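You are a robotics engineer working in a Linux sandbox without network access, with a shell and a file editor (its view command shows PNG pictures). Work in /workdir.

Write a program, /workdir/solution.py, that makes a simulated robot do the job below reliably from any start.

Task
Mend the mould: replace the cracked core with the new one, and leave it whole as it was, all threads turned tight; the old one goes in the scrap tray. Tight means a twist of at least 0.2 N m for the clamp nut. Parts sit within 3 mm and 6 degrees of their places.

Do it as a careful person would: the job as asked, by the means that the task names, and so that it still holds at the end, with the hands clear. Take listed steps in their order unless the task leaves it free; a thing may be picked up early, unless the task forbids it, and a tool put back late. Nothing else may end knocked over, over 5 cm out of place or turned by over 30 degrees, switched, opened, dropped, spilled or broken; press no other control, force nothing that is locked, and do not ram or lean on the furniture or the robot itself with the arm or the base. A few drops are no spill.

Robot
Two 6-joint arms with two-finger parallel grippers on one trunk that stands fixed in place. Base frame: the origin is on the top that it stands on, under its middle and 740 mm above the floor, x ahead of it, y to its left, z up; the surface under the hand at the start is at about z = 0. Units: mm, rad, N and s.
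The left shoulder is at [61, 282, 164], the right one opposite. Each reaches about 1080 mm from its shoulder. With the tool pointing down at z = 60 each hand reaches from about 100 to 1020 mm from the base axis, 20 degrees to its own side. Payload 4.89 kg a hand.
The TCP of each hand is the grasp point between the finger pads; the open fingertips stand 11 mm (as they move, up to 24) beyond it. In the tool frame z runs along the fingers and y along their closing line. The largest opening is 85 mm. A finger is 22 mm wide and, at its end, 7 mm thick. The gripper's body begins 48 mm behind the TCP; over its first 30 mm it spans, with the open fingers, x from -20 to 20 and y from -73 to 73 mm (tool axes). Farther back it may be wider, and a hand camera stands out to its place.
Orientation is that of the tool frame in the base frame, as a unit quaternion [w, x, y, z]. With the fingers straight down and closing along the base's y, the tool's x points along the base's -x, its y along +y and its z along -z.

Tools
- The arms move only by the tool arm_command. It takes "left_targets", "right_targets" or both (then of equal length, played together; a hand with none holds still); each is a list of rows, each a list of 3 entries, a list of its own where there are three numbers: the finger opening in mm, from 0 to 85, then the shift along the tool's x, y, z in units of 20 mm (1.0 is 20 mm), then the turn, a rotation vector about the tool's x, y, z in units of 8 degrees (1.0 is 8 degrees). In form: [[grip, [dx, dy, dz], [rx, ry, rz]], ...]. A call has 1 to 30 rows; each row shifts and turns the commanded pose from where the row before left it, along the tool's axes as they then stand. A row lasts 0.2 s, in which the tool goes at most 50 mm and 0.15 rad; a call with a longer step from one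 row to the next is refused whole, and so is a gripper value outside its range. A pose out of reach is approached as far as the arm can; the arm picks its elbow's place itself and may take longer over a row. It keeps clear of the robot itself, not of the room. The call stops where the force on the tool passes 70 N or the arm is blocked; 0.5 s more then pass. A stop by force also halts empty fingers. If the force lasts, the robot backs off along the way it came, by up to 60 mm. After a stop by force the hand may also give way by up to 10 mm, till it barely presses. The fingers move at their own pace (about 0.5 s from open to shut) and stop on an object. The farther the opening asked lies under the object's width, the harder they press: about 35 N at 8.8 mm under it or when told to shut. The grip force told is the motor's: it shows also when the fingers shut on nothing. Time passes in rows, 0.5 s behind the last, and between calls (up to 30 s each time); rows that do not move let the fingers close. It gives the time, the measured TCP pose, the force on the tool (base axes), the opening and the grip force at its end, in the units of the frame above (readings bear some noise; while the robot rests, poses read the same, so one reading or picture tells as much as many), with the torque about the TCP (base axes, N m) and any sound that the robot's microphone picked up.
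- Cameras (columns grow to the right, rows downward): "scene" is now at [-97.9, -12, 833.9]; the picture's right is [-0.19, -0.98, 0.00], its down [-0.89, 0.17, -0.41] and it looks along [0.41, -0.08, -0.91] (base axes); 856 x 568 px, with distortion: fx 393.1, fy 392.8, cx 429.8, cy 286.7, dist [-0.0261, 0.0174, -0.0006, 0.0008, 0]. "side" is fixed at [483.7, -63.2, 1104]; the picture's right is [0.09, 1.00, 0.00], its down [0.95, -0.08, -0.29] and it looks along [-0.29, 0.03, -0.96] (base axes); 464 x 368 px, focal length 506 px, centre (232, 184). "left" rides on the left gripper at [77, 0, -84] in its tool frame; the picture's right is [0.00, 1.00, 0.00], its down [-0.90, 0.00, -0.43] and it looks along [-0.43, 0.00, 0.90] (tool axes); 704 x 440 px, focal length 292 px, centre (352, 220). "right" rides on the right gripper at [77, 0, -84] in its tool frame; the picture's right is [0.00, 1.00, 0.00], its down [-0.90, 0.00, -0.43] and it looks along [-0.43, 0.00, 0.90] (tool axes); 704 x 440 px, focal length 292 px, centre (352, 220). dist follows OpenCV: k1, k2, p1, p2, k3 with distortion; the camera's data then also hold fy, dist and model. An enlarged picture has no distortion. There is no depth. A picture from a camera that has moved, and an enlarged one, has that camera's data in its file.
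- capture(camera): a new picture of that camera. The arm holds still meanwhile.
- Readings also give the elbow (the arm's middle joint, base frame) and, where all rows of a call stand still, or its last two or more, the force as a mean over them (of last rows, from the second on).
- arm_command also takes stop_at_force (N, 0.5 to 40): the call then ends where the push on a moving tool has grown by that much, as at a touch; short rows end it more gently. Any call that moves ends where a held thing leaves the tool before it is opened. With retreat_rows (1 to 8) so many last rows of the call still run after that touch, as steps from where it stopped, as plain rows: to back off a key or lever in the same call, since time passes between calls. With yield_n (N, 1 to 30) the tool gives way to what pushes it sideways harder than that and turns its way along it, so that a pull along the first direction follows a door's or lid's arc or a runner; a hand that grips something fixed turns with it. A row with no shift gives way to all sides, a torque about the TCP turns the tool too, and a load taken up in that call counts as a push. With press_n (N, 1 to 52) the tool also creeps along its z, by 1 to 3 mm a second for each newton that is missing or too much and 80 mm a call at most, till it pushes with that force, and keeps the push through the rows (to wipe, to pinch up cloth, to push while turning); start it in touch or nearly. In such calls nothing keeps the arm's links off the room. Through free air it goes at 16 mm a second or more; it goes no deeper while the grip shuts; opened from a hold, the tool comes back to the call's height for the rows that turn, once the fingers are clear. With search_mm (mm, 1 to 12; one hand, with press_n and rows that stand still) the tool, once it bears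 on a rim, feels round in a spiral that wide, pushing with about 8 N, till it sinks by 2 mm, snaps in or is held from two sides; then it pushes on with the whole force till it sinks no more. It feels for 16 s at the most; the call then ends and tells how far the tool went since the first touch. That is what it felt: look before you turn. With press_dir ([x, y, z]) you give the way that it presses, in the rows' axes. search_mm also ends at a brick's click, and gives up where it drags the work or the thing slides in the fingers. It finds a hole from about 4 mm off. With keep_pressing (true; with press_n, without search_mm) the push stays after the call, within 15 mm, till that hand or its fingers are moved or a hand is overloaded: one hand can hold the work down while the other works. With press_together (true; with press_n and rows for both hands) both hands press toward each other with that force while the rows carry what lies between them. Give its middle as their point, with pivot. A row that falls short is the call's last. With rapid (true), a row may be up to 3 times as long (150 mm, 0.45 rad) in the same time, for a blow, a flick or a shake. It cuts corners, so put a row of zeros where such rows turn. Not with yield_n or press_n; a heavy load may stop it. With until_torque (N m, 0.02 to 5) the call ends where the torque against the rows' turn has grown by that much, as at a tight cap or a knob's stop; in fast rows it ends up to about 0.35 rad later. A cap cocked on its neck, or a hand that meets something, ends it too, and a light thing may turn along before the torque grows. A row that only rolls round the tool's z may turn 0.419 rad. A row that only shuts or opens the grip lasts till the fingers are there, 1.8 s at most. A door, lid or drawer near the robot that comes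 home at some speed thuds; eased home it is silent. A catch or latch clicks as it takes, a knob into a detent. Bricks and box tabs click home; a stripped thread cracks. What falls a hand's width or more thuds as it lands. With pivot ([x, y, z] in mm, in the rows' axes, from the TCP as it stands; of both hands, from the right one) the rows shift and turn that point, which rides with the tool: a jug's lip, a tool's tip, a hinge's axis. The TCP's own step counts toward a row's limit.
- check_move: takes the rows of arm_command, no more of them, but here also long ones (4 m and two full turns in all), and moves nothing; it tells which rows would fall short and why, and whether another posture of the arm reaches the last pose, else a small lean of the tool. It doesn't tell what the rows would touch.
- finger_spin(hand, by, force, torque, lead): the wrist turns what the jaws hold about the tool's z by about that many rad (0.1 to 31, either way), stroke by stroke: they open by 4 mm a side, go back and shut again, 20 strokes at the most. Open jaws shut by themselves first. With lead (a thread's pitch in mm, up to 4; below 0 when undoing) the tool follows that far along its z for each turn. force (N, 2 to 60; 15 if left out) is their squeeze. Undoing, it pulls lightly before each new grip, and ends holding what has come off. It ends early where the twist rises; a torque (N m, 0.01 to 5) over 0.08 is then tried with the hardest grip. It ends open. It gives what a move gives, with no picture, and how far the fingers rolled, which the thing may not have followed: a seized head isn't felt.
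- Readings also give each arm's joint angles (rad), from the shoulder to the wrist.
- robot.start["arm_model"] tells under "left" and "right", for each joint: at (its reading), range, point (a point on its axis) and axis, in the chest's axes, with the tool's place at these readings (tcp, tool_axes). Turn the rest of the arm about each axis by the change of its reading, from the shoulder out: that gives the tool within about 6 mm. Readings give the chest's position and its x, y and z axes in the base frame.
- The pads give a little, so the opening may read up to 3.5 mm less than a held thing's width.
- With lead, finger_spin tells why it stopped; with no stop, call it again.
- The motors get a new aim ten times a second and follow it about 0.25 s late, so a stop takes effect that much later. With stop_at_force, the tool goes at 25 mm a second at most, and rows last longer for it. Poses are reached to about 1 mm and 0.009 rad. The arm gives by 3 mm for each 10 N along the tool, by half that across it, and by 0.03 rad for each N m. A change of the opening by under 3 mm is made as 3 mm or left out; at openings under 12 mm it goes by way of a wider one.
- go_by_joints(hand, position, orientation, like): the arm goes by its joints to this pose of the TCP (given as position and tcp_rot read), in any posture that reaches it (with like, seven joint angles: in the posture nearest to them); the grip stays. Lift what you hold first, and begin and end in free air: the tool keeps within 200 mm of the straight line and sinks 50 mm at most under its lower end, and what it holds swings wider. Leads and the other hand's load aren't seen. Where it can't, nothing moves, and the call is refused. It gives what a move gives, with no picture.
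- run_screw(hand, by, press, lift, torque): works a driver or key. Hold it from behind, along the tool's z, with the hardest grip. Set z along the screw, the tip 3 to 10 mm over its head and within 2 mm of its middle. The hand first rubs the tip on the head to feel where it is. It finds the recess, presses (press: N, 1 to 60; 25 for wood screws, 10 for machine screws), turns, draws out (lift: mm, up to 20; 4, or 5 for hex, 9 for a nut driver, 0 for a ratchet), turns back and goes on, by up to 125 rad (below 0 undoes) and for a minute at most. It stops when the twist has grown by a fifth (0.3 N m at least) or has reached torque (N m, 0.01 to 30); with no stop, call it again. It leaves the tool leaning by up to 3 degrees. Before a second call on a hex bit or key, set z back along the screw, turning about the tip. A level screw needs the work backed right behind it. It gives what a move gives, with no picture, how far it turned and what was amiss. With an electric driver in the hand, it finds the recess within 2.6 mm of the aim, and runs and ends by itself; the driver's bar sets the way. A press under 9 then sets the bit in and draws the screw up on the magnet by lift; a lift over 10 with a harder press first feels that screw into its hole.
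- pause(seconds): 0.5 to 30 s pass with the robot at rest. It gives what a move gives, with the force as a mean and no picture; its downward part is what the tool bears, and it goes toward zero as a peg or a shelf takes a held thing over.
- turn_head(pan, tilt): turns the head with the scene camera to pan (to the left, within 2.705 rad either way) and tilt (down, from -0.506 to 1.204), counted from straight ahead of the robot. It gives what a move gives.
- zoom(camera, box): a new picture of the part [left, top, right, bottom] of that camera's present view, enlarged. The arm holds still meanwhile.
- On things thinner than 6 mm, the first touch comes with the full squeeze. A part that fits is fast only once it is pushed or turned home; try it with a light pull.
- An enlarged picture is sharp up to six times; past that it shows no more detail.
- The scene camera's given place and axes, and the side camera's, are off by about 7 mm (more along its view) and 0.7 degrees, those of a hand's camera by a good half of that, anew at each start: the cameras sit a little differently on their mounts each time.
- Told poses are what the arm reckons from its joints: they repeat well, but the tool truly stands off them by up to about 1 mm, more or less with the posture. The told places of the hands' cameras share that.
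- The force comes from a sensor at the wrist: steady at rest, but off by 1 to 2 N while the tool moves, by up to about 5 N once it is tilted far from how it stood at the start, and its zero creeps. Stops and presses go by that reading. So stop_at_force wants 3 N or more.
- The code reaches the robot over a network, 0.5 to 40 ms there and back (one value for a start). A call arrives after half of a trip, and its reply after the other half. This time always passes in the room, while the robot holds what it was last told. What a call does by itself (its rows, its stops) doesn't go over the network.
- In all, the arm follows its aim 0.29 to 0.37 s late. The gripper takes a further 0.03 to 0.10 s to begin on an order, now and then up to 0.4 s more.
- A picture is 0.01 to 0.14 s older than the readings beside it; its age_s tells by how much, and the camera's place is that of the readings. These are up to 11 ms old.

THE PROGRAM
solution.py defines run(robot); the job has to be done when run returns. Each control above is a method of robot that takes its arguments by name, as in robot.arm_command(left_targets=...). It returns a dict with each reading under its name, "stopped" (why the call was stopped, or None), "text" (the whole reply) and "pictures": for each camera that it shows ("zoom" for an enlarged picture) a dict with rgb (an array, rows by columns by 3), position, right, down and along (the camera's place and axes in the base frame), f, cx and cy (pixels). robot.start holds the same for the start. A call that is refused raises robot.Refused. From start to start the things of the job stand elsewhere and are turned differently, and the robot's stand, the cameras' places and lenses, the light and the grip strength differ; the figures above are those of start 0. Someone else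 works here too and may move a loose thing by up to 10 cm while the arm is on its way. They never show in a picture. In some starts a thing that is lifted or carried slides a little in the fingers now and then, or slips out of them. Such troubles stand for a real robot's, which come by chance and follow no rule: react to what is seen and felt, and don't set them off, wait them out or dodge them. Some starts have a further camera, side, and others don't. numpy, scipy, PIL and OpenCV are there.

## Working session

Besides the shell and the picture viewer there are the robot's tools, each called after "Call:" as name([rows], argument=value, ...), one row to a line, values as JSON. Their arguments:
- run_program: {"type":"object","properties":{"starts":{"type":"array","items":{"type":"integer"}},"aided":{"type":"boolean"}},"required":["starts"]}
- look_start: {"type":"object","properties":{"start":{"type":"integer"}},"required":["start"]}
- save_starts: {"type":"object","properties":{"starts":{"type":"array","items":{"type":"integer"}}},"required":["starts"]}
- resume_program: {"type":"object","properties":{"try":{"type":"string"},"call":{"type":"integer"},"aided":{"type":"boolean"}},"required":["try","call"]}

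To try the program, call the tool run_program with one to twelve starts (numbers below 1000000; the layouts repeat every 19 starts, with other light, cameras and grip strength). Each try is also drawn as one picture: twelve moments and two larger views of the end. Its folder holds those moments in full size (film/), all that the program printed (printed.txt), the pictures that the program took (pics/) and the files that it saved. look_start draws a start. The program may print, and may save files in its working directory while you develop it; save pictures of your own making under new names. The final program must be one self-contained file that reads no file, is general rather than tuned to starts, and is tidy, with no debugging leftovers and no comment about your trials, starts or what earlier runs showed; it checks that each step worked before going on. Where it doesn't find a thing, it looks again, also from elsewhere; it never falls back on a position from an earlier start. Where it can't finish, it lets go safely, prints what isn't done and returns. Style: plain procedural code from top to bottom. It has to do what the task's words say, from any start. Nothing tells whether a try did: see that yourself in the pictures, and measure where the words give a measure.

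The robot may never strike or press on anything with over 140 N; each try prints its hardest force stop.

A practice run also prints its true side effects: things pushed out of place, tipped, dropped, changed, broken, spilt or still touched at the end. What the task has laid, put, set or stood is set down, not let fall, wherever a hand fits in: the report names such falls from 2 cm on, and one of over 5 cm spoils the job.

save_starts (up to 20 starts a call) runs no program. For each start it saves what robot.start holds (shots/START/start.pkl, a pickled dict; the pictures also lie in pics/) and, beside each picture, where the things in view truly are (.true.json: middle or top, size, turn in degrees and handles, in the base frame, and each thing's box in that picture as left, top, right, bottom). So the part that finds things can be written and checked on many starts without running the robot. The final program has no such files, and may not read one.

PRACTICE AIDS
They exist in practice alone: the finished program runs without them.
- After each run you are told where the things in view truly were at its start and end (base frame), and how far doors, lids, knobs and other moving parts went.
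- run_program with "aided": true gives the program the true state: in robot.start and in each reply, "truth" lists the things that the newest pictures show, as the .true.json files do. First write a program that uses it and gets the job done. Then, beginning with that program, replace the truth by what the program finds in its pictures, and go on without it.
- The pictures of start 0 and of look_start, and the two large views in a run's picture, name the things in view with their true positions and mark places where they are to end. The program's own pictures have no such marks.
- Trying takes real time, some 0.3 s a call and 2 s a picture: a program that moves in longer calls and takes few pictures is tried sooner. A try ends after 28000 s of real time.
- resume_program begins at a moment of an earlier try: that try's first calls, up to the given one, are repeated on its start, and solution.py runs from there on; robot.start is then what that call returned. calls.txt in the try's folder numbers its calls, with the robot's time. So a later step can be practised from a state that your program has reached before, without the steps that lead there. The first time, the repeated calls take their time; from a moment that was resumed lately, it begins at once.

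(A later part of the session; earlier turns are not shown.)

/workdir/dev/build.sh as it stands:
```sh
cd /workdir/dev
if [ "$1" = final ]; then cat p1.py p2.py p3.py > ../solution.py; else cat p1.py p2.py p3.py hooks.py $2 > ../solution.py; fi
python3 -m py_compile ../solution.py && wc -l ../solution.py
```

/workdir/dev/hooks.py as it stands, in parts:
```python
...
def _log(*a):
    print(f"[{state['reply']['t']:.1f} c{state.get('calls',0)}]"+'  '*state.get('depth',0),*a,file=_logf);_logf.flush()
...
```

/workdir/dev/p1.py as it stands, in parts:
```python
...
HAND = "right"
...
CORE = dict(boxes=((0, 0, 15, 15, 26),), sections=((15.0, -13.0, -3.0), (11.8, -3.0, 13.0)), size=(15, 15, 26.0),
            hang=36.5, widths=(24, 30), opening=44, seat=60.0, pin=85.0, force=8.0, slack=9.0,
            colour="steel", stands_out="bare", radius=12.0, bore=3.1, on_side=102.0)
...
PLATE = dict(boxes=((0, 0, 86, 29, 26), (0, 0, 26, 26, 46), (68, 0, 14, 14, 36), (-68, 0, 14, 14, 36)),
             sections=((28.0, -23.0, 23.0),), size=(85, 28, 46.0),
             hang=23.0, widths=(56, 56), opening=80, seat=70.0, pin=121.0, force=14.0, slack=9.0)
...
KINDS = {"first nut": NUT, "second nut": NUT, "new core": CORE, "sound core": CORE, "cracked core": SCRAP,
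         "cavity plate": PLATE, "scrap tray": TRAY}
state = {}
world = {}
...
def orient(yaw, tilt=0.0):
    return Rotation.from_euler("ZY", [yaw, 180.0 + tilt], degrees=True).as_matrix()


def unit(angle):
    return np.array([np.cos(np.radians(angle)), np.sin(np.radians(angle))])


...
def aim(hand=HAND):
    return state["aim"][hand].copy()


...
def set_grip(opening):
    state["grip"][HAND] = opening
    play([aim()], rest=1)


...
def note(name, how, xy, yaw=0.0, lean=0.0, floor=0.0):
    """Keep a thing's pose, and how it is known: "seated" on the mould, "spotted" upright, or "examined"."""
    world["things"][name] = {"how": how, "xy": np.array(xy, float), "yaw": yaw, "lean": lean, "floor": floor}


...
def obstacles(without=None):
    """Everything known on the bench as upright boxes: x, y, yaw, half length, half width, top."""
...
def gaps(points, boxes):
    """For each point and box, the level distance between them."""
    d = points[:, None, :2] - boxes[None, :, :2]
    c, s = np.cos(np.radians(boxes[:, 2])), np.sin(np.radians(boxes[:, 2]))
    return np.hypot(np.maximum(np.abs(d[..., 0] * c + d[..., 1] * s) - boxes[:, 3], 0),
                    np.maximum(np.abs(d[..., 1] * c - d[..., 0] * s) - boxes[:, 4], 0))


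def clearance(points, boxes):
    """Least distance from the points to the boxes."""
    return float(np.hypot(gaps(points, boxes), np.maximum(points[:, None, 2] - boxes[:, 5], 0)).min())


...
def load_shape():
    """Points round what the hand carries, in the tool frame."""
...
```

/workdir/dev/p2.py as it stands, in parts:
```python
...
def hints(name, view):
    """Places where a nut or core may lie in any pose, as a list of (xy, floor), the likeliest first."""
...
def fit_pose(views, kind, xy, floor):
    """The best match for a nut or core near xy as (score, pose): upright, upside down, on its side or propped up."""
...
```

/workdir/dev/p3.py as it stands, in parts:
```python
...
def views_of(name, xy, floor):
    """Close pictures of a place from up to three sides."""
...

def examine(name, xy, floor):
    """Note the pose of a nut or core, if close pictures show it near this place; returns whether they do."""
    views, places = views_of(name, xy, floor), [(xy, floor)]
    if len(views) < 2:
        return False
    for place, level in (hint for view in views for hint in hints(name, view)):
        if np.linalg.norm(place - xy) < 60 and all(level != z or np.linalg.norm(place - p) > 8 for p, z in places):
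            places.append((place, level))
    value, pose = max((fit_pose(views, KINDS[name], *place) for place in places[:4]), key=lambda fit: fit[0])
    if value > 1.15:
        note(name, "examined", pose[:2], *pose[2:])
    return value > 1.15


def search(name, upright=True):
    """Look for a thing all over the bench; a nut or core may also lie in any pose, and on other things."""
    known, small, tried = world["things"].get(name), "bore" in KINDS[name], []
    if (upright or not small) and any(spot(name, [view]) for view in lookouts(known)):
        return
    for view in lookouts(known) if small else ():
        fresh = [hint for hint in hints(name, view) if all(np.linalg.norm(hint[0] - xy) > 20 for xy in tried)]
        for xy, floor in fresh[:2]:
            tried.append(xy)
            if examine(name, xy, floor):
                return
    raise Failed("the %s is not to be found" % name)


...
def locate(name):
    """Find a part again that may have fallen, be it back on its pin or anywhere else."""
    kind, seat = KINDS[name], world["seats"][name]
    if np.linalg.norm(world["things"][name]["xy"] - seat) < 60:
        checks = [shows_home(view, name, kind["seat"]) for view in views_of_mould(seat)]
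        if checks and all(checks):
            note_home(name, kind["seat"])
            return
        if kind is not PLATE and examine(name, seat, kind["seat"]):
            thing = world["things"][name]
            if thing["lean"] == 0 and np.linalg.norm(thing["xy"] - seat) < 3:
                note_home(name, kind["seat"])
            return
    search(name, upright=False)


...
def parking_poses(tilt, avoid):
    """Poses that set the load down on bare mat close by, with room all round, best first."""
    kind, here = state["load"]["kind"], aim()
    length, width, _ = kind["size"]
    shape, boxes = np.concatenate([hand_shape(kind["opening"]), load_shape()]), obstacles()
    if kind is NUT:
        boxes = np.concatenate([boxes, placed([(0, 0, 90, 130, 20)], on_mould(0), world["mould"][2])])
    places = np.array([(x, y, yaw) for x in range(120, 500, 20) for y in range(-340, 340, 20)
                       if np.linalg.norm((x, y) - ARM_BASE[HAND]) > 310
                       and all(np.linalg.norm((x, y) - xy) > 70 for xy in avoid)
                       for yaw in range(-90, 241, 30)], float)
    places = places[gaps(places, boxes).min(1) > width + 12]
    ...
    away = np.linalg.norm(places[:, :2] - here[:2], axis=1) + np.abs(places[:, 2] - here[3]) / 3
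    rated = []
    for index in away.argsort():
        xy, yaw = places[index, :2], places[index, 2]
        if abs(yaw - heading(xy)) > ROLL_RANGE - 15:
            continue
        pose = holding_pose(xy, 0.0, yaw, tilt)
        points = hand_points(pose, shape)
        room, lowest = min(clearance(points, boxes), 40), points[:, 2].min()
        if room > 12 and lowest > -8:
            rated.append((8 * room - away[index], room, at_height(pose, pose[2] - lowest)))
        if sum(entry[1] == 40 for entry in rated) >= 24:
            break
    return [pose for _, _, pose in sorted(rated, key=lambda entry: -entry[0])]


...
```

View /tmp/m.png

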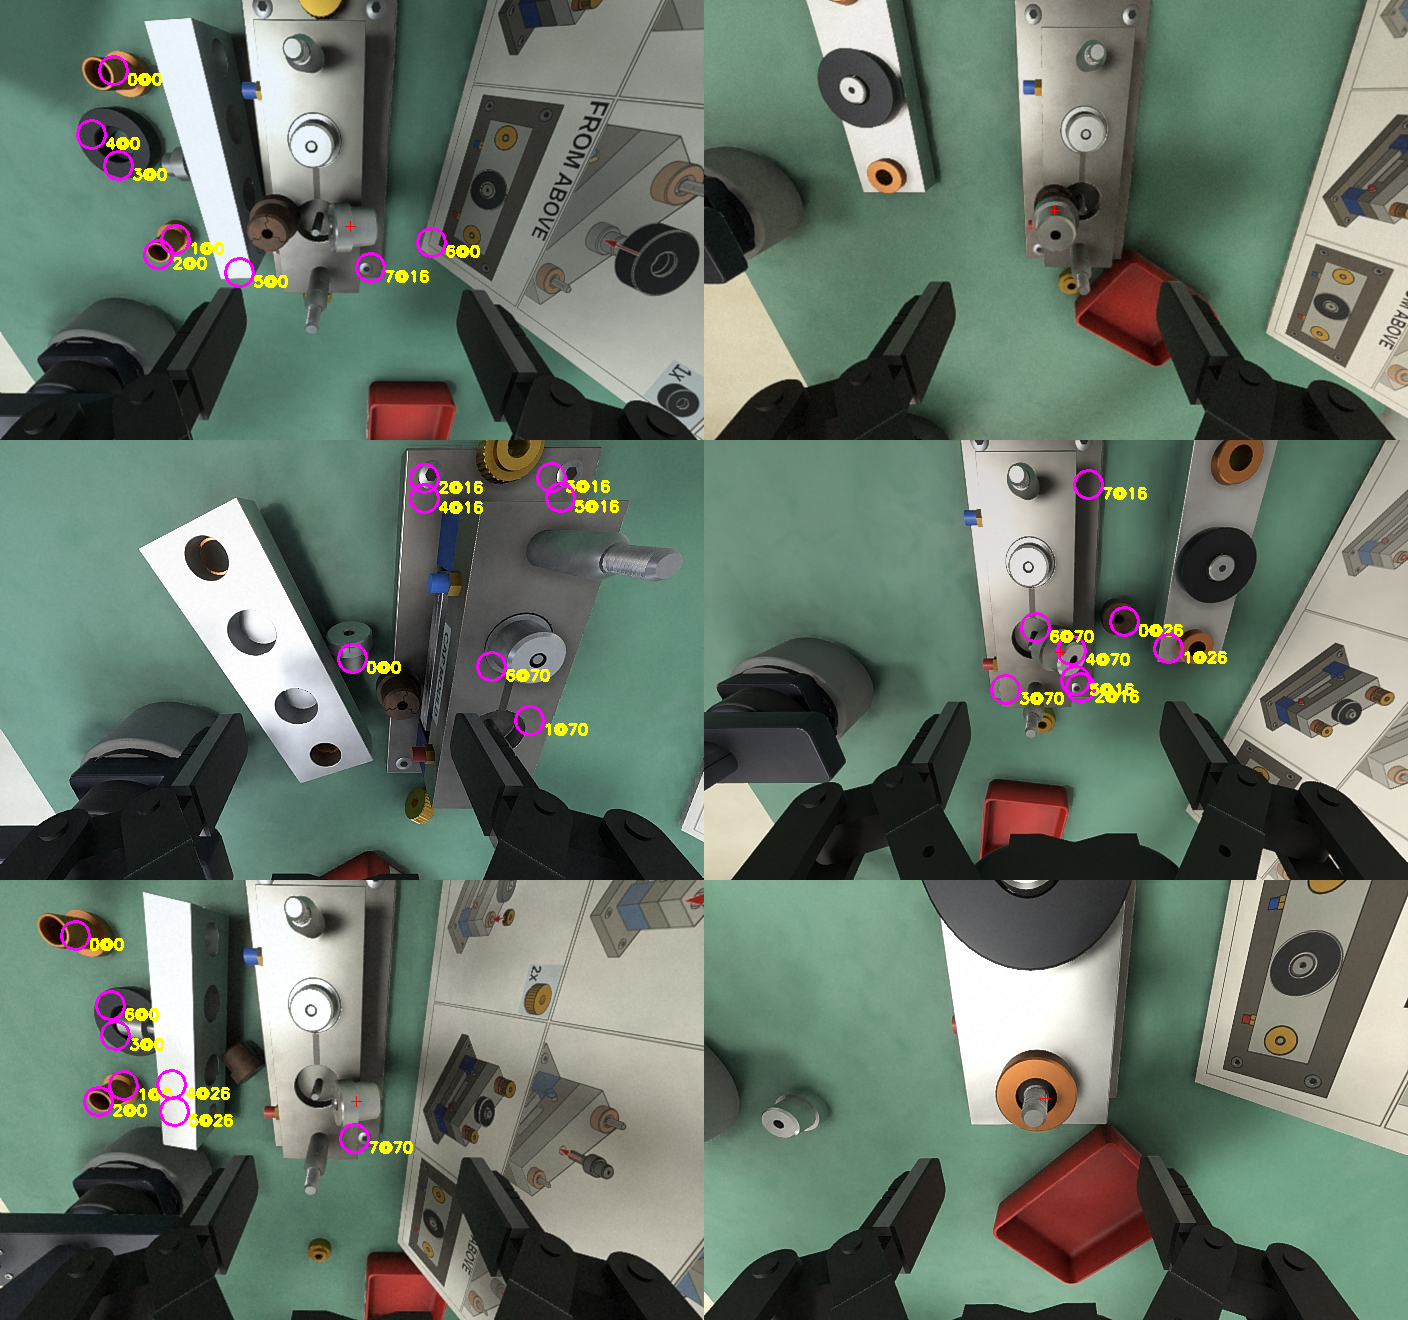

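```bash
cd /workdir/dev
python3 - <<'EOF'
s=open('p3.py').read()
old=s[s.index('def examine('):s.index('def search(')]
new='''def examine(name, places):
    """Note the pose of a nut or core, if close pictures show it near the places (xy, floor); tells whether they do."""
    xy, most = places[0][0], len(places) + 3
    views = views_of(name, *places[0])
    if len(views) < 2:
        return False
    for place, level in (hint for view in views for hint in hints(name, view)):
        if np.linalg.norm(place - xy) < 60 and all(level != z or np.linalg.norm(place - p) > 8 for p, z in places):
            places = places + [(place, level)]
    others = [thing["xy"] for other, thing in world["things"].items() if other != name and "bore" in KINDS[other]]
    fits = [fit_pose(views, KINDS[name], *place) for place in places[:most]]
    fits = [(value, pose) for value, pose in fits
            if value > 1.15 and all(np.linalg.norm(pose[:2] - other) > 15 for other in others)]
    if fits:
        pose = max(fits, key=lambda fit: fit[0])[1]
        note(name, "examined", pose[:2], *pose[2:])
    return bool(fits)


'''
s=s.replace(old,new)
s=s.replace("if examine(name, xy, floor):","if examine(name, [(xy, floor)]):")
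s=s.replace('''        if kind is not PLATE and examine(name, seat, kind["seat"]):
''','''        beside = [(seat + 22 * unit(turn), PLATE["seat"]) for turn in range(0, 360, 60) if kind is CORE]
        if kind is not PLATE and examine(name, [(seat, kind["seat"]), *beside]):
''')
open('p3.py','w').write(s)
EOF
cat > x2.py <<'EOF'

# ---- fault injection
import random
_inj=dict(n=0,per={})
_play=play
def play(poses,rest=0,hand=HAND,**o):
    load=state['load']
    if load and not o and len(poses)>3 and traceback.extract_stack()[-2].name=='travel':
        if 'seed' not in _inj:_inj['seed']=random.seed(int(abs(state['mount'][0])*1e6))
        name=load['name'];key=(name,traceback.extract_stack()[-3].name)
        if _inj['per'].get(name,0)<PER and _inj['n']<MAXN and random.random()<P_DROP.get(name.split()[-1],0) and load['tilt']==0 and load['upright']:
            boxes=obstacles()
            near=[gaps(p[None,:2],boxes).min() for p in poses]
            ok=[i for i,g in enumerate(near) if name!='cavity plate' or gaps(poses[i][:3]+load_shape()@orient(*poses[i][3:]).T,boxes).min()>12]
            if ok:
                k=random.choices(ok,[4 if near[i]<10 else 1 for i in ok])[0]
                _inj['n']+=1;_inj['per'][name]=_inj['per'].get(name,0)+1
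                _play(poses[:k+1])
                print('INJECT',name,aim().round());_log('INJECT',name,aim())
                state['load']=None;set_grip(load['kind']['opening']);state['load']=load
                raise Dropped
    return _play(poses,rest,hand,**o)
EOF
sh build.sh
```

```text
1416 ../solution.py
```

Call:
run_program(starts=[0,6,17,8], aided=true)

```text
start 0: the program ran to its end; ended at 909 s after 441 calls; force stops 0; side effects: none; picture: runs/020_start0/film.png
truly, at the start (base frame, mm): new core middle [175.0, 134.0, 13.0], turned -77.0 degrees; cavity plate middle [275.0, 50.0, 83.0], turned -90.0 degrees; sprue bush middle [275.0, 50.0, 94.0], turned -90.0 degrees; locating ring middle [275.0, 50.0, 104.0], turned -90.0 degrees; guide bush middle [275.0, 118.0, 89.0], turned -90.0 degrees; guide bush middle [275.0, -18.0, 89.0], turned -90.0 degrees; clamp nut middle [275.0, 118.0, 114.0], turned -90.0 degrees; clamp nut middle [275.0, -18.0, 114.0], turned -90.0 degrees; scrap tray top [370.0, -290.0, 4.0], turned -90.0 degrees; leaflet middle [485.0, 64.0, 133.0], turned -91.0 degrees; scrap tray middle [370.0, -290.0, 16.0], turned -90.0 degrees
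truly, at the end (base frame, mm): new core middle [275.0, 24.0, 73.0], turned 34.0 degrees; cavity plate middle [275.0, 50.0, 83.0], turned -90.0 degrees; sprue bush middle [275.0, 50.0, 94.0], turned -90.0 degrees; locating ring middle [276.0, 50.0, 104.0], turned -90.0 degrees; guide bush middle [275.0, 118.0, 89.0], turned -89.0 degrees; guide bush middle [275.0, -18.0, 89.0], turned -91.0 degrees; clamp nut middle [275.0, 118.0, 113.0], turned -110.0 degrees; clamp nut middle [275.0, -18.0, 113.0], turned -34.0 degrees; cracked core middle [369.0, -286.0, 17.0], turned -92.0 degrees; scrap tray top [370.0, -290.0, 4.0], turned -90.0 degrees; leaflet middle [485.0, 64.0, 133.0], turned -91.0 degrees
SLIP new core 341.5 [194.2  24.5 135.4  90.   -0.2]
SLIP new core 486.6 [186.   25.4 135.4 113.9   0. ]
Done: the mould is whole with the new core, and the cracked one is in the scrap tray.
t 909 calls 441 cpu 89

start 6: the program ran to its end; ended at 664 s after 315 calls; force stops 0; side effects: none; picture: runs/020_start6/film.png
truly, at the start (base frame, mm): new core middle [351.0, -70.0, 13.0], turned 16.0 degrees; cavity plate middle [325.0, 100.0, 83.0], turned -90.0 degrees; sprue bush middle [325.0, 100.0, 94.0], turned -90.0 degrees; locating ring middle [325.0, 100.0, 104.0], turned -90.0 degrees; guide bush middle [325.0, 168.0, 89.0], turned -90.0 degrees; guide bush middle [325.0, 32.0, 89.0], turned -90.0 degrees; clamp nut middle [325.0, 168.0, 114.0], turned -90.0 degrees; clamp nut middle [325.0, 32.0, 114.0], turned -90.0 degrees; scrap tray top [250.0, -215.0, 4.0], turned 30.0 degrees; leaflet middle [562.0, 33.0, 133.0], turned -95.0 degrees; scrap tray middle [250.0, -215.0, 16.0], turned 30.0 degrees
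truly, at the end (base frame, mm): new core middle [325.0, 74.0, 73.0], turned 2.0 degrees; cavity plate middle [325.0, 100.0, 83.0], turned -90.0 degrees; sprue bush middle [325.0, 100.0, 94.0], turned -90.0 degrees; locating ring middle [325.0, 100.0, 104.0], turned -90.0 degrees; guide bush middle [325.0, 168.0, 89.0], turned -91.0 degrees; guide bush middle [325.0, 32.0, 89.0], turned -91.0 degrees; clamp nut middle [325.0, 168.0, 113.0], turned -97.0 degrees; clamp nut middle [325.0, 32.0, 113.0], turned -144.0 degrees; cracked core middle [250.0, -216.0, 17.0], turned -91.0 degrees; scrap tray top [250.0, -215.0, 4.0], turned 30.0 degrees; leaflet middle [562.0, 33.0, 133.0], turned -95.0 degrees
SLIP cracked core 299.1 [325.1  74.1 134.2  89.7  -0.2]
SLIP first nut 419.3 [240.3 -80.1 157.5 180.1  -0.1]
Done: the mould is whole with the new core, and the cracked one is in the scrap tray.
t 664 calls 315 cpu 32

start 17: the program ran to its end; ended at 603 s after 285 calls; force stops 0; side effects: none; picture: runs/020_start17/film.png
truly, at the start (base frame, mm): new core middle [98.0, 37.0, 13.0], turned 116.0 degrees; cavity plate middle [175.0, 50.0, 83.0], turned -90.0 degrees; sprue bush middle [175.0, 50.0, 94.0], turned -90.0 degrees; locating ring middle [175.0, 50.0, 104.0], turned -90.0 degrees; guide bush middle [175.0, 118.0, 89.0], turned -90.0 degrees; guide bush middle [175.0, -18.0, 89.0], turned -90.0 degrees; clamp nut middle [175.0, 118.0, 114.0], turned -90.0 degrees; clamp nut middle [175.0, -18.0, 114.0], turned -90.0 degrees; scrap tray top [62.0, -222.0, 4.0], turned 8.0 degrees; leaflet middle [484.0, 67.0, 133.0], turned -77.0 degrees
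truly, at the end (base frame, mm): new core middle [175.0, 24.0, 73.0], turned 26.0 degrees; cavity plate middle [175.0, 50.0, 83.0], turned -90.0 degrees; sprue bush middle [175.0, 50.0, 94.0], turned -90.0 degrees; locating ring middle [175.0, 50.0, 104.0], turned -90.0 degrees; guide bush middle [175.0, 118.0, 89.0], turned -89.0 degrees; guide bush middle [175.0, -18.0, 89.0], turned -90.0 degrees; clamp nut middle [175.0, 118.0, 113.0], turned -100.0 degrees; clamp nut middle [175.0, -18.0, 113.0], turned -132.0 degrees; cracked core middle [59.0, -223.0, 17.0], turned -84.0 degrees; scrap tray top [62.0, -221.0, 4.0], turned 8.0 degrees; leaflet middle [484.0, 67.0, 133.0], turned -77.0 degrees; scrap tray middle [62.0, -221.0, 16.0], turned 8.0 degrees
Done: the mould is whole with the new core, and the cracked one is in the scrap tray.
t 603 calls 285 cpu 25

start 8: the program ran to its end; ended at 632 s after 306 calls; force stops 0; side effects: none; picture: runs/020_start8/film.png
truly, at the start (base frame, mm): new core middle [94.0, -24.0, 13.0], turned -168.0 degrees; cavity plate middle [275.0, 100.0, 83.0], turned -90.0 degrees; sprue bush middle [275.0, 100.0, 94.0], turned -90.0 degrees; locating ring middle [275.0, 100.0, 104.0], turned -90.0 degrees; guide bush middle [275.0, 168.0, 89.0], turned -90.0 degrees; guide bush middle [275.0, 32.0, 89.0], turned -90.0 degrees; clamp nut middle [275.0, 168.0, 114.0], turned -90.0 degrees; clamp nut middle [275.0, 32.0, 114.0], turned -90.0 degrees; scrap tray top [308.0, -115.0, 4.0], turned 44.0 degrees; leaflet middle [472.0, 210.0, 133.0], turned -88.0 degrees; scrap tray middle [308.0, -115.0, 16.0], turned 44.0 degrees
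truly, at the end (base frame, mm): new core middle [275.0, 74.0, 73.0], turned 117.0 degrees; cavity plate middle [275.0, 100.0, 83.0], turned -90.0 degrees; sprue bush middle [275.0, 100.0, 94.0], turned -91.0 degrees; locating ring middle [275.0, 101.0, 104.0], turned -90.0 degrees; guide bush middle [275.0, 168.0, 89.0], turned -79.0 degrees; guide bush middle [275.0, 32.0, 89.0], turned -116.0 degrees; clamp nut middle [275.0, 168.0, 113.0], turned -109.0 degrees; clamp nut middle [275.0, 32.0, 113.0], turned -124.0 degrees; cracked core middle [306.0, -115.0, 17.0], turned -77.0 degrees; scrap tray top [308.0, -115.0, 4.0], turned 44.0 degrees; leaflet middle [472.0, 210.0, 133.0], turned -88.0 degrees; scrap tray middle [308.0, -115.0, 16.0], turned 44.0 degrees
Done: the mould is whole with the new core, and the cracked one is in the scrap tray.
t 632 calls 306 cpu 27
```

```bash
cd /workdir; cat > dev/lg.sh <<'EOF'
# usage: lg.sh run from to
awk -v a=$2 -v b=$3 '{t=substr($1,2)+0; if(t>=a&&t<=b)print}' runs/$1/log.txt | grep -v "until_torque': 0.15\|> approach\|> take_hold" | sed -E 's/ +/ /g; s/(PIC d[0-9]+)_[a-z_]+/\1/; s/stopped in row.*/STOP/; s/ Tz [-0-9.]+//; s/\.0([],])/\1/g' | cut -c1-${4:-170}
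EOF
sh dev/lg.sh 020_start0 335 660 | grep -v PIC | head -120
```

```text
[336.6 c153] cmd {'stop_at_force': 6.0} m [174.9 134.1 36.3 90. -0.1] F [-0.2, 0.5, 0.3] o 44.4 
[338.1 c155] < take_hold (True, (array([ 0. , -0. , 23.4]), np.float64(0.0)), 23.9, 35.2)
[338.1 c155] < take_from_bench True
[338.1 c155] > fit_on_mould
[338.1 c155] > lower_onto_seat
[338.1 c156] plan_route [[176, 134, 135, 90, 0], [186, 25, 135, 90, 0], [186, 25, 135, 90, 0], [276, 24, 135, 90, 0], [276, 24, 135, 90, 0]] 0.2s
[341.5 c157] cmd {} m [194.2 24.5 135.4 90. -0.2] F [0.2, 0.4, 0.4] o 0.0 STOP
[341.5 c157] ! lower_onto_seat Dropped 
[341.5 c157] ! fit_on_mould Dropped 
[344.2 c159] > locate new core
[344.2 c159] > search new core
[346.9 c163] hints [([156, 72], 0.0), ([232, -52], 16.0), ([-96, -96], 0.0), ([180, -48], 26.0), ([232, 136], 16.0)] 3.3s
[346.9 c163] > examine new core
[363.6 c172] hints [([160, 76], 0.0), ([144, -44], 26.0), ([176, -48], 26.0), ([228, -32], 16.0), ([-88, 112], 0.0)] 2.0s
[363.6 c172] hints [([152, 68], 0.0), ([256, -8], 70.0), ([252, 112], 70.0), ([84, 340], 0.0), ([184, -36], 26.0)] 1.5s
[363.6 c172] hints [([168, 68], 0.0), ([228, 112], 16.0), ([140, -40], 26.0), ([132, -88], 26.0)] 0.9s
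[363.6 c172] fit_pose (1.94, array([160.5, 69. , 0. , 180. , 0. ])) 1.7s
[363.6 c172] fit_pose (1.93, array([160.5, 68.8, 24. , 180. , 0. ])) 1.4s
[363.6 c172] < examine True
[363.6 c172] > pick_up new core
[363.6 c172] > take_from_bench new core
[363.6 c173] chk right hand would fall short: row 5, 6 (row 5: the arm would meet the robot's body; short by 5.0 mm and 0.0 rad; no clear posture r
[363.6 c173] plan_route ('NONE', array([152.5, 71.1, 76.6, -15. , -30. ])) 0.2s
[375.9 c175] < approach [153.4 73.1 27.6 -30. -30. ]
[382.1 c179] cmd {'stop_at_force': 6.0} m [153.8 73. 28.4 -30.2 -30.1] F [2, 1, 1.2] o 44.9 
[383.4 c180] < take_hold (True, (array([ 1. , -0. , 17.3]), np.float64(150.0)), 28.8, 34.3)
[383.4 c180] < take_from_bench True
[383.4 c180] > fit_on_mould
[383.4 c180] > set_aside
[383.4 c180] parking_poses 134 1.9s
[383.4 c181] chk right hand would fall short: row 7 (row 7: the arm would meet the other arm; short by 48.0 mm and 0.0 rad; no clear posture reache
[383.4 c181] plan_route ('NONE', array([140. , 95.5, 74.8, 90. , 60. ])) 0.8s
[383.4 c182] plan_route [[153, 73, 81, -30, -30], [128, 173, 81, 60, 60], [128, 173, 75, 60, 60]] 0.2s
[391.5 c183] < approach [127.8 173.4 22.8 60. 60. ]
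[395.4 c184] cmd {'stop_at_force': 4.0} m [129.5 173.7 22.3 60. 60.1] F [0.1, -0.2, 2.6] o 28.8 STOP
[399.0 c186] > search new core
[404.2 c190] hints [([120, 156], 0.0), ([232, 144], 16.0), ([228, 112], 16.0), ([228, -32], 16.0), ([-100, 128], 0.0)] 2.7s
[404.2 c190] > examine new core
[420.2 c199] hints [([120, 160], 0.0), ([228, 128], 16.0)] 0.4s
[420.2 c199] hints [([120, 152], 0.0)] 0.3s
[420.2 c199] hints [([116, 160], 0.0), ([240, 144], 16.0), ([234, 144], 16.0)] 0.4s
[420.2 c199] fit_pose (1.77, array([120.5, 157.5, 240. , 102. , 0. ])) 1.5s
[420.2 c199] < examine True
[420.2 c199] < set_aside False
[420.2 c199] < fit_on_mould False
[420.2 c199] > pick_up new core
[420.2 c199] > take_from_bench new core
[420.2 c200] chk right hand would fall short: row 2, 3, 4, 5 (row 2: the arm would meet the robot's body; short by 16.0 mm and 0.0 rad; another pos
[420.2 c201] chk right hand would fall short: row 4, 5 (row 4: the arm would meet the robot's body; short by 0.0 mm and 0.733 rad; another posture 
[420.2 c202] chk right hand would fall short: row 4 (row 4: the arm would meet the robot's body; short by 0.0 mm and 0.367 rad; another posture of 
[420.2 c202] plan_route ('NONE', array([113. , 144.4, 76.6, 60. , -30. ])) 0.6s
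[427.9 c204] < approach [117.1 151.6 29.3 60. 0. ]
[433.9 c208] cmd {'stop_at_force': 6.0} m [117. 151.9 29.2 60.1 -0.1] F [0.1, 0.4, 0.6] o 44.9 
[435.1 c209] < take_hold (True, (array([-6.6, -0. , 15.1]), np.float64(102.0)), 28.8, 34.6)
[435.1 c209] < take_from_bench True
[435.1 c209] > fit_on_mould
[435.1 c209] > set_aside
[435.1 c209] parking_poses 162 1.2s
[435.1 c210] plan_route [[117, 152, 85, 60, 0], [125, 168, 85, 60, 60], [125, 168, 85, 60, 60]] 0.4s
[440.2 c211] < approach [124.9 168.5 32.9 60. 60. ]
[444.1 c212] cmd {'stop_at_force': 4.0} m [125. 168.7 32.4 60. 59.9] F [0.7, 0.5, 3] o 28.8 STOP
[447.7 c214] > search new core
[452.9 c218] hints [([124, 168], 0.0), ([228, 144], 16.0), ([228, 112], 16.0), ([228, -32], 16.0), ([-100, 136], 0.0)] 1.5s
[452.9 c218] > examine new core
[467.6 c227] hints [([132, 176], 0.0), ([228, 132], 16.0)] 0.8s
[467.6 c227] hints [([132, 168], 0.0), ([8, 52], 0.0)] 0.5s
[467.6 c227] hints [([124, 176], 0.0), ([240, 144], 16.0), ([232, 108], 16.0), ([235, 146], 16.0)] 0.6s
[467.6 c227] fit_pose (1.98, array([127.8, 172.8, 21. , 0. , 0. ])) 2.1s
[467.6 c227] fit_pose (1.98, array([127.5, 173. , 18. , 0. , 0. ])) 1.6s
[467.6 c227] < examine True
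[467.6 c227] < set_aside True
[467.6 c227] < fit_on_mould False
[467.6 c227] > pick_up new core
[467.6 c227] > take_from_bench new core
[474.9 c229] < approach [127.8 172.8 36.5 156. 0. ]
[480.8 c233] cmd {'stop_at_force': 6.0} m [127.5 173.1 36.6 156.1 0.1] F [0.4, 1.1, 0.8] o 43.9 
[482.0 c235] < take_hold (True, (array([ 0.6, -0. , 23.7]), np.float64(0.0)), 24.4, 34.6)
[482.0 c235] < take_from_bench True
[482.0 c235] > fit_on_mould
[482.0 c235] > lower_onto_seat
[482.0 c236] plan_route [[128, 173, 136, 156, 0], [186, 25, 136, 156, 0], [186, 25, 136, 90, 0], [276, 25, 136, 90, 0], [276, 25, 136, 90, 0]] 0.5s
[486.6 c237] cmd {} m [186. 25.4 135.4 113.9 0. ] F [0.2, 1.1, 0.1] o 0.0 STOP
[486.6 c237] ! lower_onto_seat Dropped 
[486.6 c237] ! fit_on_mould Dropped 
[489.5 c239] > locate new core
[489.5 c239] > search new core
[492.1 c243] hints [([152, 16], 0.0), ([-96, -168], 0.0), ([240, -52], 16.0), ([184, -48], 26.0), ([144, -44], 26.0)] 1.8s
[492.1 c243] > examine new core
[507.1 c252] hints [([152, 20], 0.0), ([180, -52], 26.0), ([240, -48], 16.0), ([-88, -64], 0.0), ([268, 61], 70.0)] 1.9s
[507.1 c252] hints [([156, 16], 0.0), ([136, -48], 26.0), ([168, -164], 26.0)] 1.3s
[507.1 c252] hints [([152, -36], 26.0), ([148, 12], 0.0), ([184, -88], 26.0), ([180, -36], 26.0), ([236, 88], 16.0)] 1.2s
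[507.1 c252] fit_pose (1.63, array([156. , 16.5, 192. , 102. , 0. ])) 1.6s
[507.1 c252] fit_pose (0.77, array([155.2, -45. , 0. , 22.5, 26. ])) 1.3s
[507.1 c252] fit_pose (0.71, array([177. , -48.5, 3. , 0. , 26. ])) 1.7s
[507.1 c252] < examine True
[507.1 c252] > pick_up new core
[507.1 c252] > take_from_bench new core
[518.5 c254] < approach [145.1 14.2 28.7 192. 15. ]
[521.6 c255] cmd {'stop_at_force': 6.0} m [145.3 14.3 28.7 192. 15. ] F [1.2, 1.5, 0.3] o 43.7 
[523.2 c256] < take_hold (True, (array([ 6.8, 0. , 16.8]), np.float64(-87.0)), 28.8, 35.1)
[523.2 c256] < take_from_bench True
[523.2 c256] > fit_on_mould
[523.2 c256] > set_aside
[523.2 c256] parking_poses 207 0.5s
[523.2 c257] plan_route [[145, 14, 90, 192, 15], [121, 138, 90, 120, -30], [121, 138, 90, 120, -30]] 0.2s
[528.1 c258] < approach [121.3 137.8 37.6 120. -30. ]
[532.0 c259] cmd {'stop_at_force': 4.0} m [121.4 139.3 36.4 120.2 -29.9] F [0, 0.1, 0.8] o 28.8 STOP
[535.5 c261] > search new core
[539.8 c265] hints [([108, 160], 0.0), ([392, 136], 0.0), ([232, 148], 16.0), ([-96, -100], 0.0), ([232, 52], 16.0)] 1.8s
[539.8 c265] > examine new core
[554.8 c274] hints [([108, 164], 0.0), ([232, 136], 16.0), ([-92, 56], 0.0), ([256, 148], 16.0), ([-88, 112], 0.0)] 0.5s
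[554.8 c274] hints [([112, 156], 0.0)] 0.3s
[554.8 c274] hints [([108, 156], 0.0), ([232, 152], 16.0), ([100, 356], 0.0), ([232, 28], 16.0), ([233, 158], 16.0)] 0.6s
[554.8 c274] fit_pose (1.69, array([111.5, 156.2, 123. , 102. , 0. ])) 1.3s
[554.8 c274] < examine True
[554.8 c274] < set_aside False
[554.8 c274] < fit_on_mould False
[554.8 c274] > pick_up new core
[554.8 c274] > take_from_bench new core
[554.8 c275] chk right hand would fall short: row 6, 7, 8 (row 6: the arm would meet the other arm; short by 2.0 mm and 0.524 rad; another posture 
```

```bash
cd /workdir/dev
python3 - <<'EOF'
s=open('p3.py').read()
s=s.replace('''    kind, here = state["load"]["kind"], aim()
''','''    kind, here, ample = state["load"]["kind"], aim(), 40 if state["load"]["upright"] else 80
''')
s=s.replace("room, lowest = min(clearance(points, boxes), 40), points[:, 2].min()","room, lowest = min(clearance(points, boxes), ample), points[:, 2].min()")
s=s.replace("sum(entry[1] == 40 for entry in rated)","sum(entry[1] == ample for entry in rated)")
open('p3.py','w').write(s)
EOF
(cat x2.py; echo "P_DROP=dict(nut=0.3,core=0.5,plate=0.25);MAXN=3;PER=1") > /tmp/x.py; sh build.sh dev /tmp/x.py
```

```text
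1439 ../solution.py
```

Call:
run_program(starts=[2,7,9,11,13,16,5,18], aided=true)

```text
start 2: the program ran to its end; ended at 821 s after 435 calls; force stops 0; side effects: none; picture: runs/021_start2/film.png
truly, at the start (base frame, mm): new core middle [300.0, -24.0, 13.0], turned 33.0 degrees; cavity plate middle [225.0, 100.0, 83.0], turned -90.0 degrees; sprue bush middle [225.0, 100.0, 94.0], turned -90.0 degrees; locating ring middle [225.0, 100.0, 104.0], turned -90.0 degrees; guide bush middle [225.0, 168.0, 89.0], turned -90.0 degrees; guide bush middle [225.0, 32.0, 89.0], turned -90.0 degrees; clamp nut middle [225.0, 168.0, 114.0], turned -90.0 degrees; clamp nut middle [225.0, 32.0, 114.0], turned -90.0 degrees; scrap tray top [198.0, -191.0, 4.0], turned -94.0 degrees; leaflet middle [541.0, -5.0, 133.0], turned -100.0 degrees
truly, at the end (base frame, mm): new core middle [225.0, 74.0, 73.0], turned 51.0 degrees; cavity plate middle [225.0, 99.0, 83.0], turned -90.0 degrees; sprue bush middle [225.0, 99.0, 94.0], turned -89.0 degrees; locating ring middle [225.0, 100.0, 104.0], turned -89.0 degrees; guide bush middle [225.0, 168.0, 89.0], turned -90.0 degrees; guide bush middle [225.0, 32.0, 89.0], turned -89.0 degrees; clamp nut middle [225.0, 168.0, 113.0], turned 77.0 degrees; clamp nut middle [225.0, 32.0, 113.0], turned 174.0 degrees; cracked core middle [196.0, -183.0, 17.0], turned -89.0 degrees; scrap tray top [195.0, -207.0, 4.0], turned -89.0 degrees; leaflet middle [541.0, -5.0, 133.0], turned -100.0 degrees; scrap tray middle [195.0, -207.0, 16.0], turned -89.0 degrees
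INJECT first nut [210.   2. 161. 221.   0.]
INJECT cracked core [158. -25. 136.  85.   0.]
INJECT new core [234.  75. 136.  90.   0.]
Done: the mould is whole with the new core, and the cracked one is in the scrap tray.
t 821 calls 435 cpu 86

start 7: the program ran to its end; ended at 517 s after 253 calls; force stops 0; side effects: none; picture: runs/021_start7/film.png
truly, at the start (base frame, mm): new core middle [192.0, -5.0, 13.0], turned 42.0 degrees; cavity plate middle [175.0, 150.0, 83.0], turned -90.0 degrees; sprue bush middle [175.0, 150.0, 94.0], turned -90.0 degrees; locating ring middle [175.0, 150.0, 104.0], turned -90.0 degrees; guide bush middle [175.0, 218.0, 89.0], turned -90.0 degrees; guide bush middle [175.0, 82.0, 89.0], turned -90.0 degrees; clamp nut middle [175.0, 218.0, 114.0], turned -90.0 degrees; clamp nut middle [175.0, 82.0, 114.0], turned -90.0 degrees; scrap tray top [270.0, -190.0, 4.0], turned -90.0 degrees; scrap tray middle [270.0, -190.0, 16.0], turned -90.0 degrees
truly, at the end (base frame, mm): new core middle [174.0, 124.0, 73.0], turned 18.0 degrees; cavity plate middle [175.0, 150.0, 83.0], turned -91.0 degrees; sprue bush middle [175.0, 150.0, 94.0], turned -102.0 degrees; locating ring middle [176.0, 150.0, 104.0], turned -84.0 degrees; guide bush middle [175.0, 218.0, 89.0], turned -122.0 degrees; guide bush middle [175.0, 82.0, 89.0], turned -72.0 degrees; clamp nut middle [179.0, 320.0, 8.0], turned 18.0 degrees; clamp nut middle [157.0, 17.0, 14.0], turned 160.0 degrees; cracked core middle [270.0, -190.0, 17.0], turned -90.0 degrees; scrap tray top [270.0, -190.0, 4.0], turned -90.0 degrees; leaflet middle [353.0, 105.0, 133.0], turned -90.0 degrees; scrap tray middle [270.0, -190.0, 16.0], turned -90.0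 degrees
INJECT new core [221.  47. 136.  90.   0.]
INJECT first nut [163.  52. 161. 229.   0.]
Stopped: the first nut is out of reach. Not done: first nut tight; second nut tight.
t 517 calls 253 cpu 45

start 9: the program ran to its end; ended at 701 s after 354 calls; force stops 0; side effects: none; picture: runs/021_start9/film.png
truly, at the start (base frame, mm): new core middle [277.0, -237.0, 13.0], turned -9.0 degrees; cavity plate middle [275.0, 50.0, 83.0], turned -90.0 degrees; sprue bush middle [275.0, 50.0, 94.0], turned -90.0 degrees; locating ring middle [275.0, 50.0, 104.0], turned -90.0 degrees; guide bush middle [275.0, 118.0, 89.0], turned -90.0 degrees; guide bush middle [275.0, -18.0, 89.0], turned -90.0 degrees; clamp nut middle [275.0, 118.0, 114.0], turned -90.0 degrees; clamp nut middle [275.0, -18.0, 114.0], turned -90.0 degrees; scrap tray top [328.0, -121.0, 4.0], turned -168.0 degrees; leaflet middle [581.0, 110.0, 133.0], turned -98.0 degrees
truly, at the end (base frame, mm): new core middle [275.0, 24.0, 73.0], turned -24.0 degrees; cavity plate middle [274.0, 50.0, 83.0], turned -90.0 degrees; sprue bush middle [274.0, 50.0, 94.0], turned -86.0 degrees; locating ring middle [274.0, 49.0, 104.0], turned -89.0 degrees; guide bush middle [275.0, 118.0, 89.0], turned -93.0 degrees; guide bush middle [275.0, -18.0, 89.0], turned -78.0 degrees; clamp nut middle [275.0, 118.0, 113.0], turned 143.0 degrees; clamp nut middle [275.0, -18.0, 113.0], turned 101.0 degrees; cracked core middle [326.0, -123.0, 17.0], turned -79.0 degrees; scrap tray top [328.0, -121.0, 4.0], turned -168.0 degrees; scrap tray middle [328.0, -121.0, 16.0], turned -168.0 degrees; leaflet middle [581.0, 110.0, 133.0], turned -98.0 degrees
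INJECT first nut [203. -95. 161. 212.   0.]
INJECT cavity plate [139. 171. 158.  90.   0.]
INJECT second nut [299. 240.  94.   0.   0.]
Done: the mould is whole with the new core, and the cracked one is in the scrap tray.
t 701 calls 354 cpu 32

start 11: the program ran to its end; ended at 612 s after 280 calls; force stops 0; side effects: none; picture: runs/021_start11/film.png
truly, at the start (base frame, mm): new core middle [429.0, 90.0, 13.0], turned -27.0 degrees; cavity plate middle [325.0, 50.0, 83.0], turned -90.0 degrees; sprue bush middle [325.0, 50.0, 94.0], turned -90.0 degrees; locating ring middle [325.0, 50.0, 104.0], turned -90.0 degrees; guide bush middle [325.0, 118.0, 89.0], turned -90.0 degrees; guide bush middle [325.0, -18.0, 89.0], turned -90.0 degrees; clamp nut middle [325.0, 118.0, 114.0], turned -90.0 degrees; clamp nut middle [325.0, -18.0, 114.0], turned -90.0 degrees; scrap tray top [406.0, -130.0, 4.0], turned -36.0 degrees; leaflet middle [645.0, 42.0, 133.0], turned -85.0 degrees; scrap tray middle [406.0, -130.0, 16.0], turned -36.0 degrees
truly, at the end (base frame, mm): new core middle [325.0, 24.0, 73.0], turned 17.0 degrees; cavity plate middle [325.0, 50.0, 83.0], turned -90.0 degrees; sprue bush middle [324.0, 50.0, 94.0], turned -90.0 degrees; locating ring middle [324.0, 50.0, 104.0], turned -90.0 degrees; guide bush middle [325.0, 118.0, 89.0], turned -91.0 degrees; guide bush middle [325.0, -18.0, 89.0], turned -91.0 degrees; clamp nut middle [325.0, 118.0, 113.0], turned -95.0 degrees; clamp nut middle [325.0, -18.0, 113.0], turned 110.0 degrees; cracked core middle [405.0, -129.0, 17.0], turned -95.0 degrees; scrap tray top [406.0, -130.0, 4.0], turned -36.0 degrees; scrap tray middle [406.0, -130.0, 16.0], turned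 -36.0 degrees; leaflet middle [645.0, 42.0, 133.0], turned -85.0 degrees
Done: the mould is whole with the new core, and the cracked one is in the scrap tray.
t 612 calls 280 cpu 20

start 13: the program ran to its end; ended at 677 s after 417 calls; force stops 0; side effects: none; picture: runs/021_start13/film.png
truly, at the start (base frame, mm): new core middle [285.0, -40.0, 13.0], turned 121.0 degrees; cavity plate middle [275.0, 150.0, 83.0], turned -90.0 degrees; sprue bush middle [275.0, 150.0, 94.0], turned -90.0 degrees; locating ring middle [275.0, 150.0, 104.0], turned -90.0 degrees; guide bush middle [275.0, 218.0, 89.0], turned -90.0 degrees; guide bush middle [275.0, 82.0, 89.0], turned -90.0 degrees; clamp nut middle [275.0, 218.0, 114.0], turned -90.0 degrees; clamp nut middle [275.0, 82.0, 114.0], turned -90.0 degrees; scrap tray top [370.0, -190.0, 4.0], turned -90.0 degrees; leaflet middle [457.0, 108.0, 133.0], turned -88.0 degrees; scrap tray middle [370.0, -190.0, 16.0], turned -90.0 degrees
truly, at the end (base frame, mm): new core middle [275.0, 124.0, 73.0], turned 121.0 degrees; cavity plate middle [275.0, 150.0, 83.0], turned -90.0 degrees; sprue bush middle [275.0, 151.0, 94.0], turned -90.0 degrees; locating ring middle [275.0, 151.0, 104.0], turned -90.0 degrees; guide bush middle [275.0, 218.0, 89.0], turned -95.0 degrees; guide bush middle [275.0, 82.0, 89.0], turned -104.0 degrees; clamp nut middle [275.0, 218.0, 121.0], turned -143.0 degrees; clamp nut middle [275.0, 82.0, 113.0], turned 48.0 degrees; cracked core middle [371.0, -188.0, 17.0], turned -97.0 degrees; scrap tray top [370.0, -190.0, 4.0], turned -90.0 degrees; leaflet middle [457.0, 108.0, 133.0], turned -88.0 degrees
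INJECT second nut [277. 279. 161. 226.   0.]
Stopped: row 1 steps farther than a row can; nothing moved. Not done: second nut tight.
t 677 calls 417 cpu 64

start 16: the program ran to its end; ended at 328 s after 157 calls; force stops 0; side effects: mould core cracked was dropped, not set down; picture: runs/021_start16/film.png
truly, at the start (base frame, mm): new core middle [291.0, 88.0, 13.0], turned 149.0 degrees; cavity plate middle [225.0, 50.0, 83.0], turned -90.0 degrees; sprue bush middle [225.0, 50.0, 94.0], turned -90.0 degrees; locating ring middle [225.0, 50.0, 104.0], turned -90.0 degrees; guide bush middle [225.0, 118.0, 89.0], turned -90.0 degrees; guide bush middle [225.0, -18.0, 89.0], turned -90.0 degrees; clamp nut middle [225.0, 118.0, 114.0], turned -90.0 degrees; clamp nut middle [225.0, -18.0, 114.0], turned -90.0 degrees; scrap tray top [320.0, -290.0, 4.0], turned -90.0 degrees; leaflet middle [487.0, 68.0, 133.0], turned -81.0 degrees; scrap tray middle [320.0, -290.0, 16.0], turned -90.0 degrees
truly, at the end (base frame, mm): sound core middle [225.0, 76.0, 73.0], turned -90.0 degrees; new core middle [291.0, 88.0, 13.0], turned 149.0 degrees; cavity plate middle [139.0, 239.0, 13.0], turned -120.0 degrees; sprue bush middle [139.0, 239.0, 24.0], turned -120.0 degrees; locating ring middle [139.0, 239.0, 34.0], turned -120.0 degrees; guide bush middle [172.0, 297.0, 19.0], turned -114.0 degrees; guide bush middle [105.0, 180.0, 19.0], turned -119.0 degrees; clamp nut middle [260.0, 240.0, 8.0], turned 48.0 degrees; clamp nut middle [220.0, -121.0, 8.0], turned -53.0 degrees; cracked core middle [291.0, 14.0, 14.0], turned -103.0 degrees; scrap tray top [320.0, -290.0, 4.0], turned -90.0 degrees; leaflet middle [487.0, 68.0, 133.0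], turned -81.0 degrees; scrap tray middle [320.0, -290.0, 16.0], turned -90.0 degrees
INJECT cracked core [315.  23. 136.  90.   0.]
Stopped: the cracked core is out of reach. Not done: cracked core into the scrap tray; new core into its pocket; cavity plate back on; first nut tight; second nut tight.
t 328 calls 157 cpu 15

start 5: the program ran to its end; ended at 838 s after 435 calls; force stops 0; side effects: none; picture: runs/021_start5/film.png
truly, at the start (base frame, mm): new core middle [89.0, -23.0, 13.0], turned -44.0 degrees; cavity plate middle [175.0, 200.0, 83.0], turned -90.0 degrees; sprue bush middle [175.0, 200.0, 94.0], turned -90.0 degrees; locating ring middle [175.0, 200.0, 104.0], turned -90.0 degrees; guide bush middle [175.0, 268.0, 89.0], turned -90.0 degrees; guide bush middle [175.0, 132.0, 89.0], turned -90.0 degrees; clamp nut middle [175.0, 268.0, 114.0], turned -90.0 degrees; clamp nut middle [175.0, 132.0, 114.0], turned -90.0 degrees; scrap tray top [270.0, -140.0, 4.0], turned -90.0 degrees; leaflet middle [390.0, 317.0, 133.0], turned -82.0 degrees
truly, at the end (base frame, mm): new core middle [175.0, 174.0, 73.0], turned -176.0 degrees; cavity plate middle [175.0, 200.0, 83.0], turned -90.0 degrees; sprue bush middle [175.0, 200.0, 94.0], turned -90.0 degrees; locating ring middle [175.0, 200.0, 104.0], turned -90.0 degrees; guide bush middle [175.0, 268.0, 89.0], turned -91.0 degrees; guide bush middle [175.0, 132.0, 89.0], turned -90.0 degrees; clamp nut middle [175.0, 268.0, 113.0], turned 22.0 degrees; clamp nut middle [175.0, 132.0, 113.0], turned 54.0 degrees; cracked core middle [270.0, -138.0, 17.0], turned -90.0 degrees; scrap tray top [270.0, -140.0, 4.0], turned -90.0 degrees; leaflet middle [390.0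, 317.0, 133.0], turned -82.0 degrees
INJECT first nut [167.  21. 161. 180.   0.]
SLIP second nut 258.8 [174.5 267.5 160.5 235.9  -0.3]
INJECT new core [256. 174. 135.  90.   0.]
SLIP new core 500.9 [264.8 172.5 134.2  54.2  -0.2]
SLIP first nut 610.7 [178.2   1.1 160.3 -44.6  -0.2]
Done: the mould is whole with the new core, and the cracked one is in the scrap tray.
t 838 calls 435 cpu 64

start 18: the program ran to its end; ended at 364 s after 185 calls; force stops 0; side effects: mould core cracked was dropped, not set down; picture: runs/021_start18/film.png
truly, at the start (base frame, mm): new core middle [226.0, -123.0, 13.0], turned 173.0 degrees; cavity plate middle [225.0, 150.0, 83.0], turned -90.0 degrees; sprue bush middle [225.0, 150.0, 94.0], turned -90.0 degrees; locating ring middle [225.0, 150.0, 104.0], turned -90.0 degrees; guide bush middle [225.0, 218.0, 89.0], turned -90.0 degrees; guide bush middle [225.0, 82.0, 89.0], turned -90.0 degrees; clamp nut middle [225.0, 218.0, 114.0], turned -90.0 degrees; clamp nut middle [225.0, 82.0, 114.0], turned -90.0 degrees; scrap tray top [320.0, -190.0, 4.0], turned -90.0 degrees; leaflet middle [504.0, 272.0, 133.0], turned -106.0 degrees; scrap tray middle [320.0, -190.0, 16.0], turned -90.0 degrees
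truly, at the end (base frame, mm): sound core middle [225.0, 176.0, 73.0], turned -90.0 degrees; new core middle [226.0, -123.0, 13.0], turned 173.0 degrees; cavity plate middle [479.0, -179.0, 13.0], turned -90.0 degrees; sprue bush middle [479.0, -179.0, 24.0], turned -93.0 degrees; locating ring middle [480.0, -179.0, 34.0], turned -90.0 degrees; guide bush middle [479.0, -112.0, 19.0], turned -104.0 degrees; guide bush middle [479.0, -247.0, 19.0], turned -106.0 degrees; clamp nut middle [299.0, 320.0, 8.0], turned 47.0 degrees; clamp nut middle [280.0, -21.0, 8.0], turned -42.0 degrees; cracked core middle [353.0, 136.0, 14.0], turned -102.0 degrees; scrap tray top [320.0, -190.0, 4.0], turned -90.0 degrees; leaflet middle [506.0, 272.0, 133.0], turned -105.0 degrees; scrap tray middle [320.0, -190.0, 16.0], turned -90.0 degrees
INJECT cavity plate [ 480. -181.  158.   90.    0.]
INJECT cracked core [255. 123. 136.  90.   0.]
Stopped: the cracked core is out of reach. Not done: cracked core into the scrap tray; new core into its pocket; cavity plate back on; first nut tight; second nut tight.
t 364 calls 185 cpu 21
```

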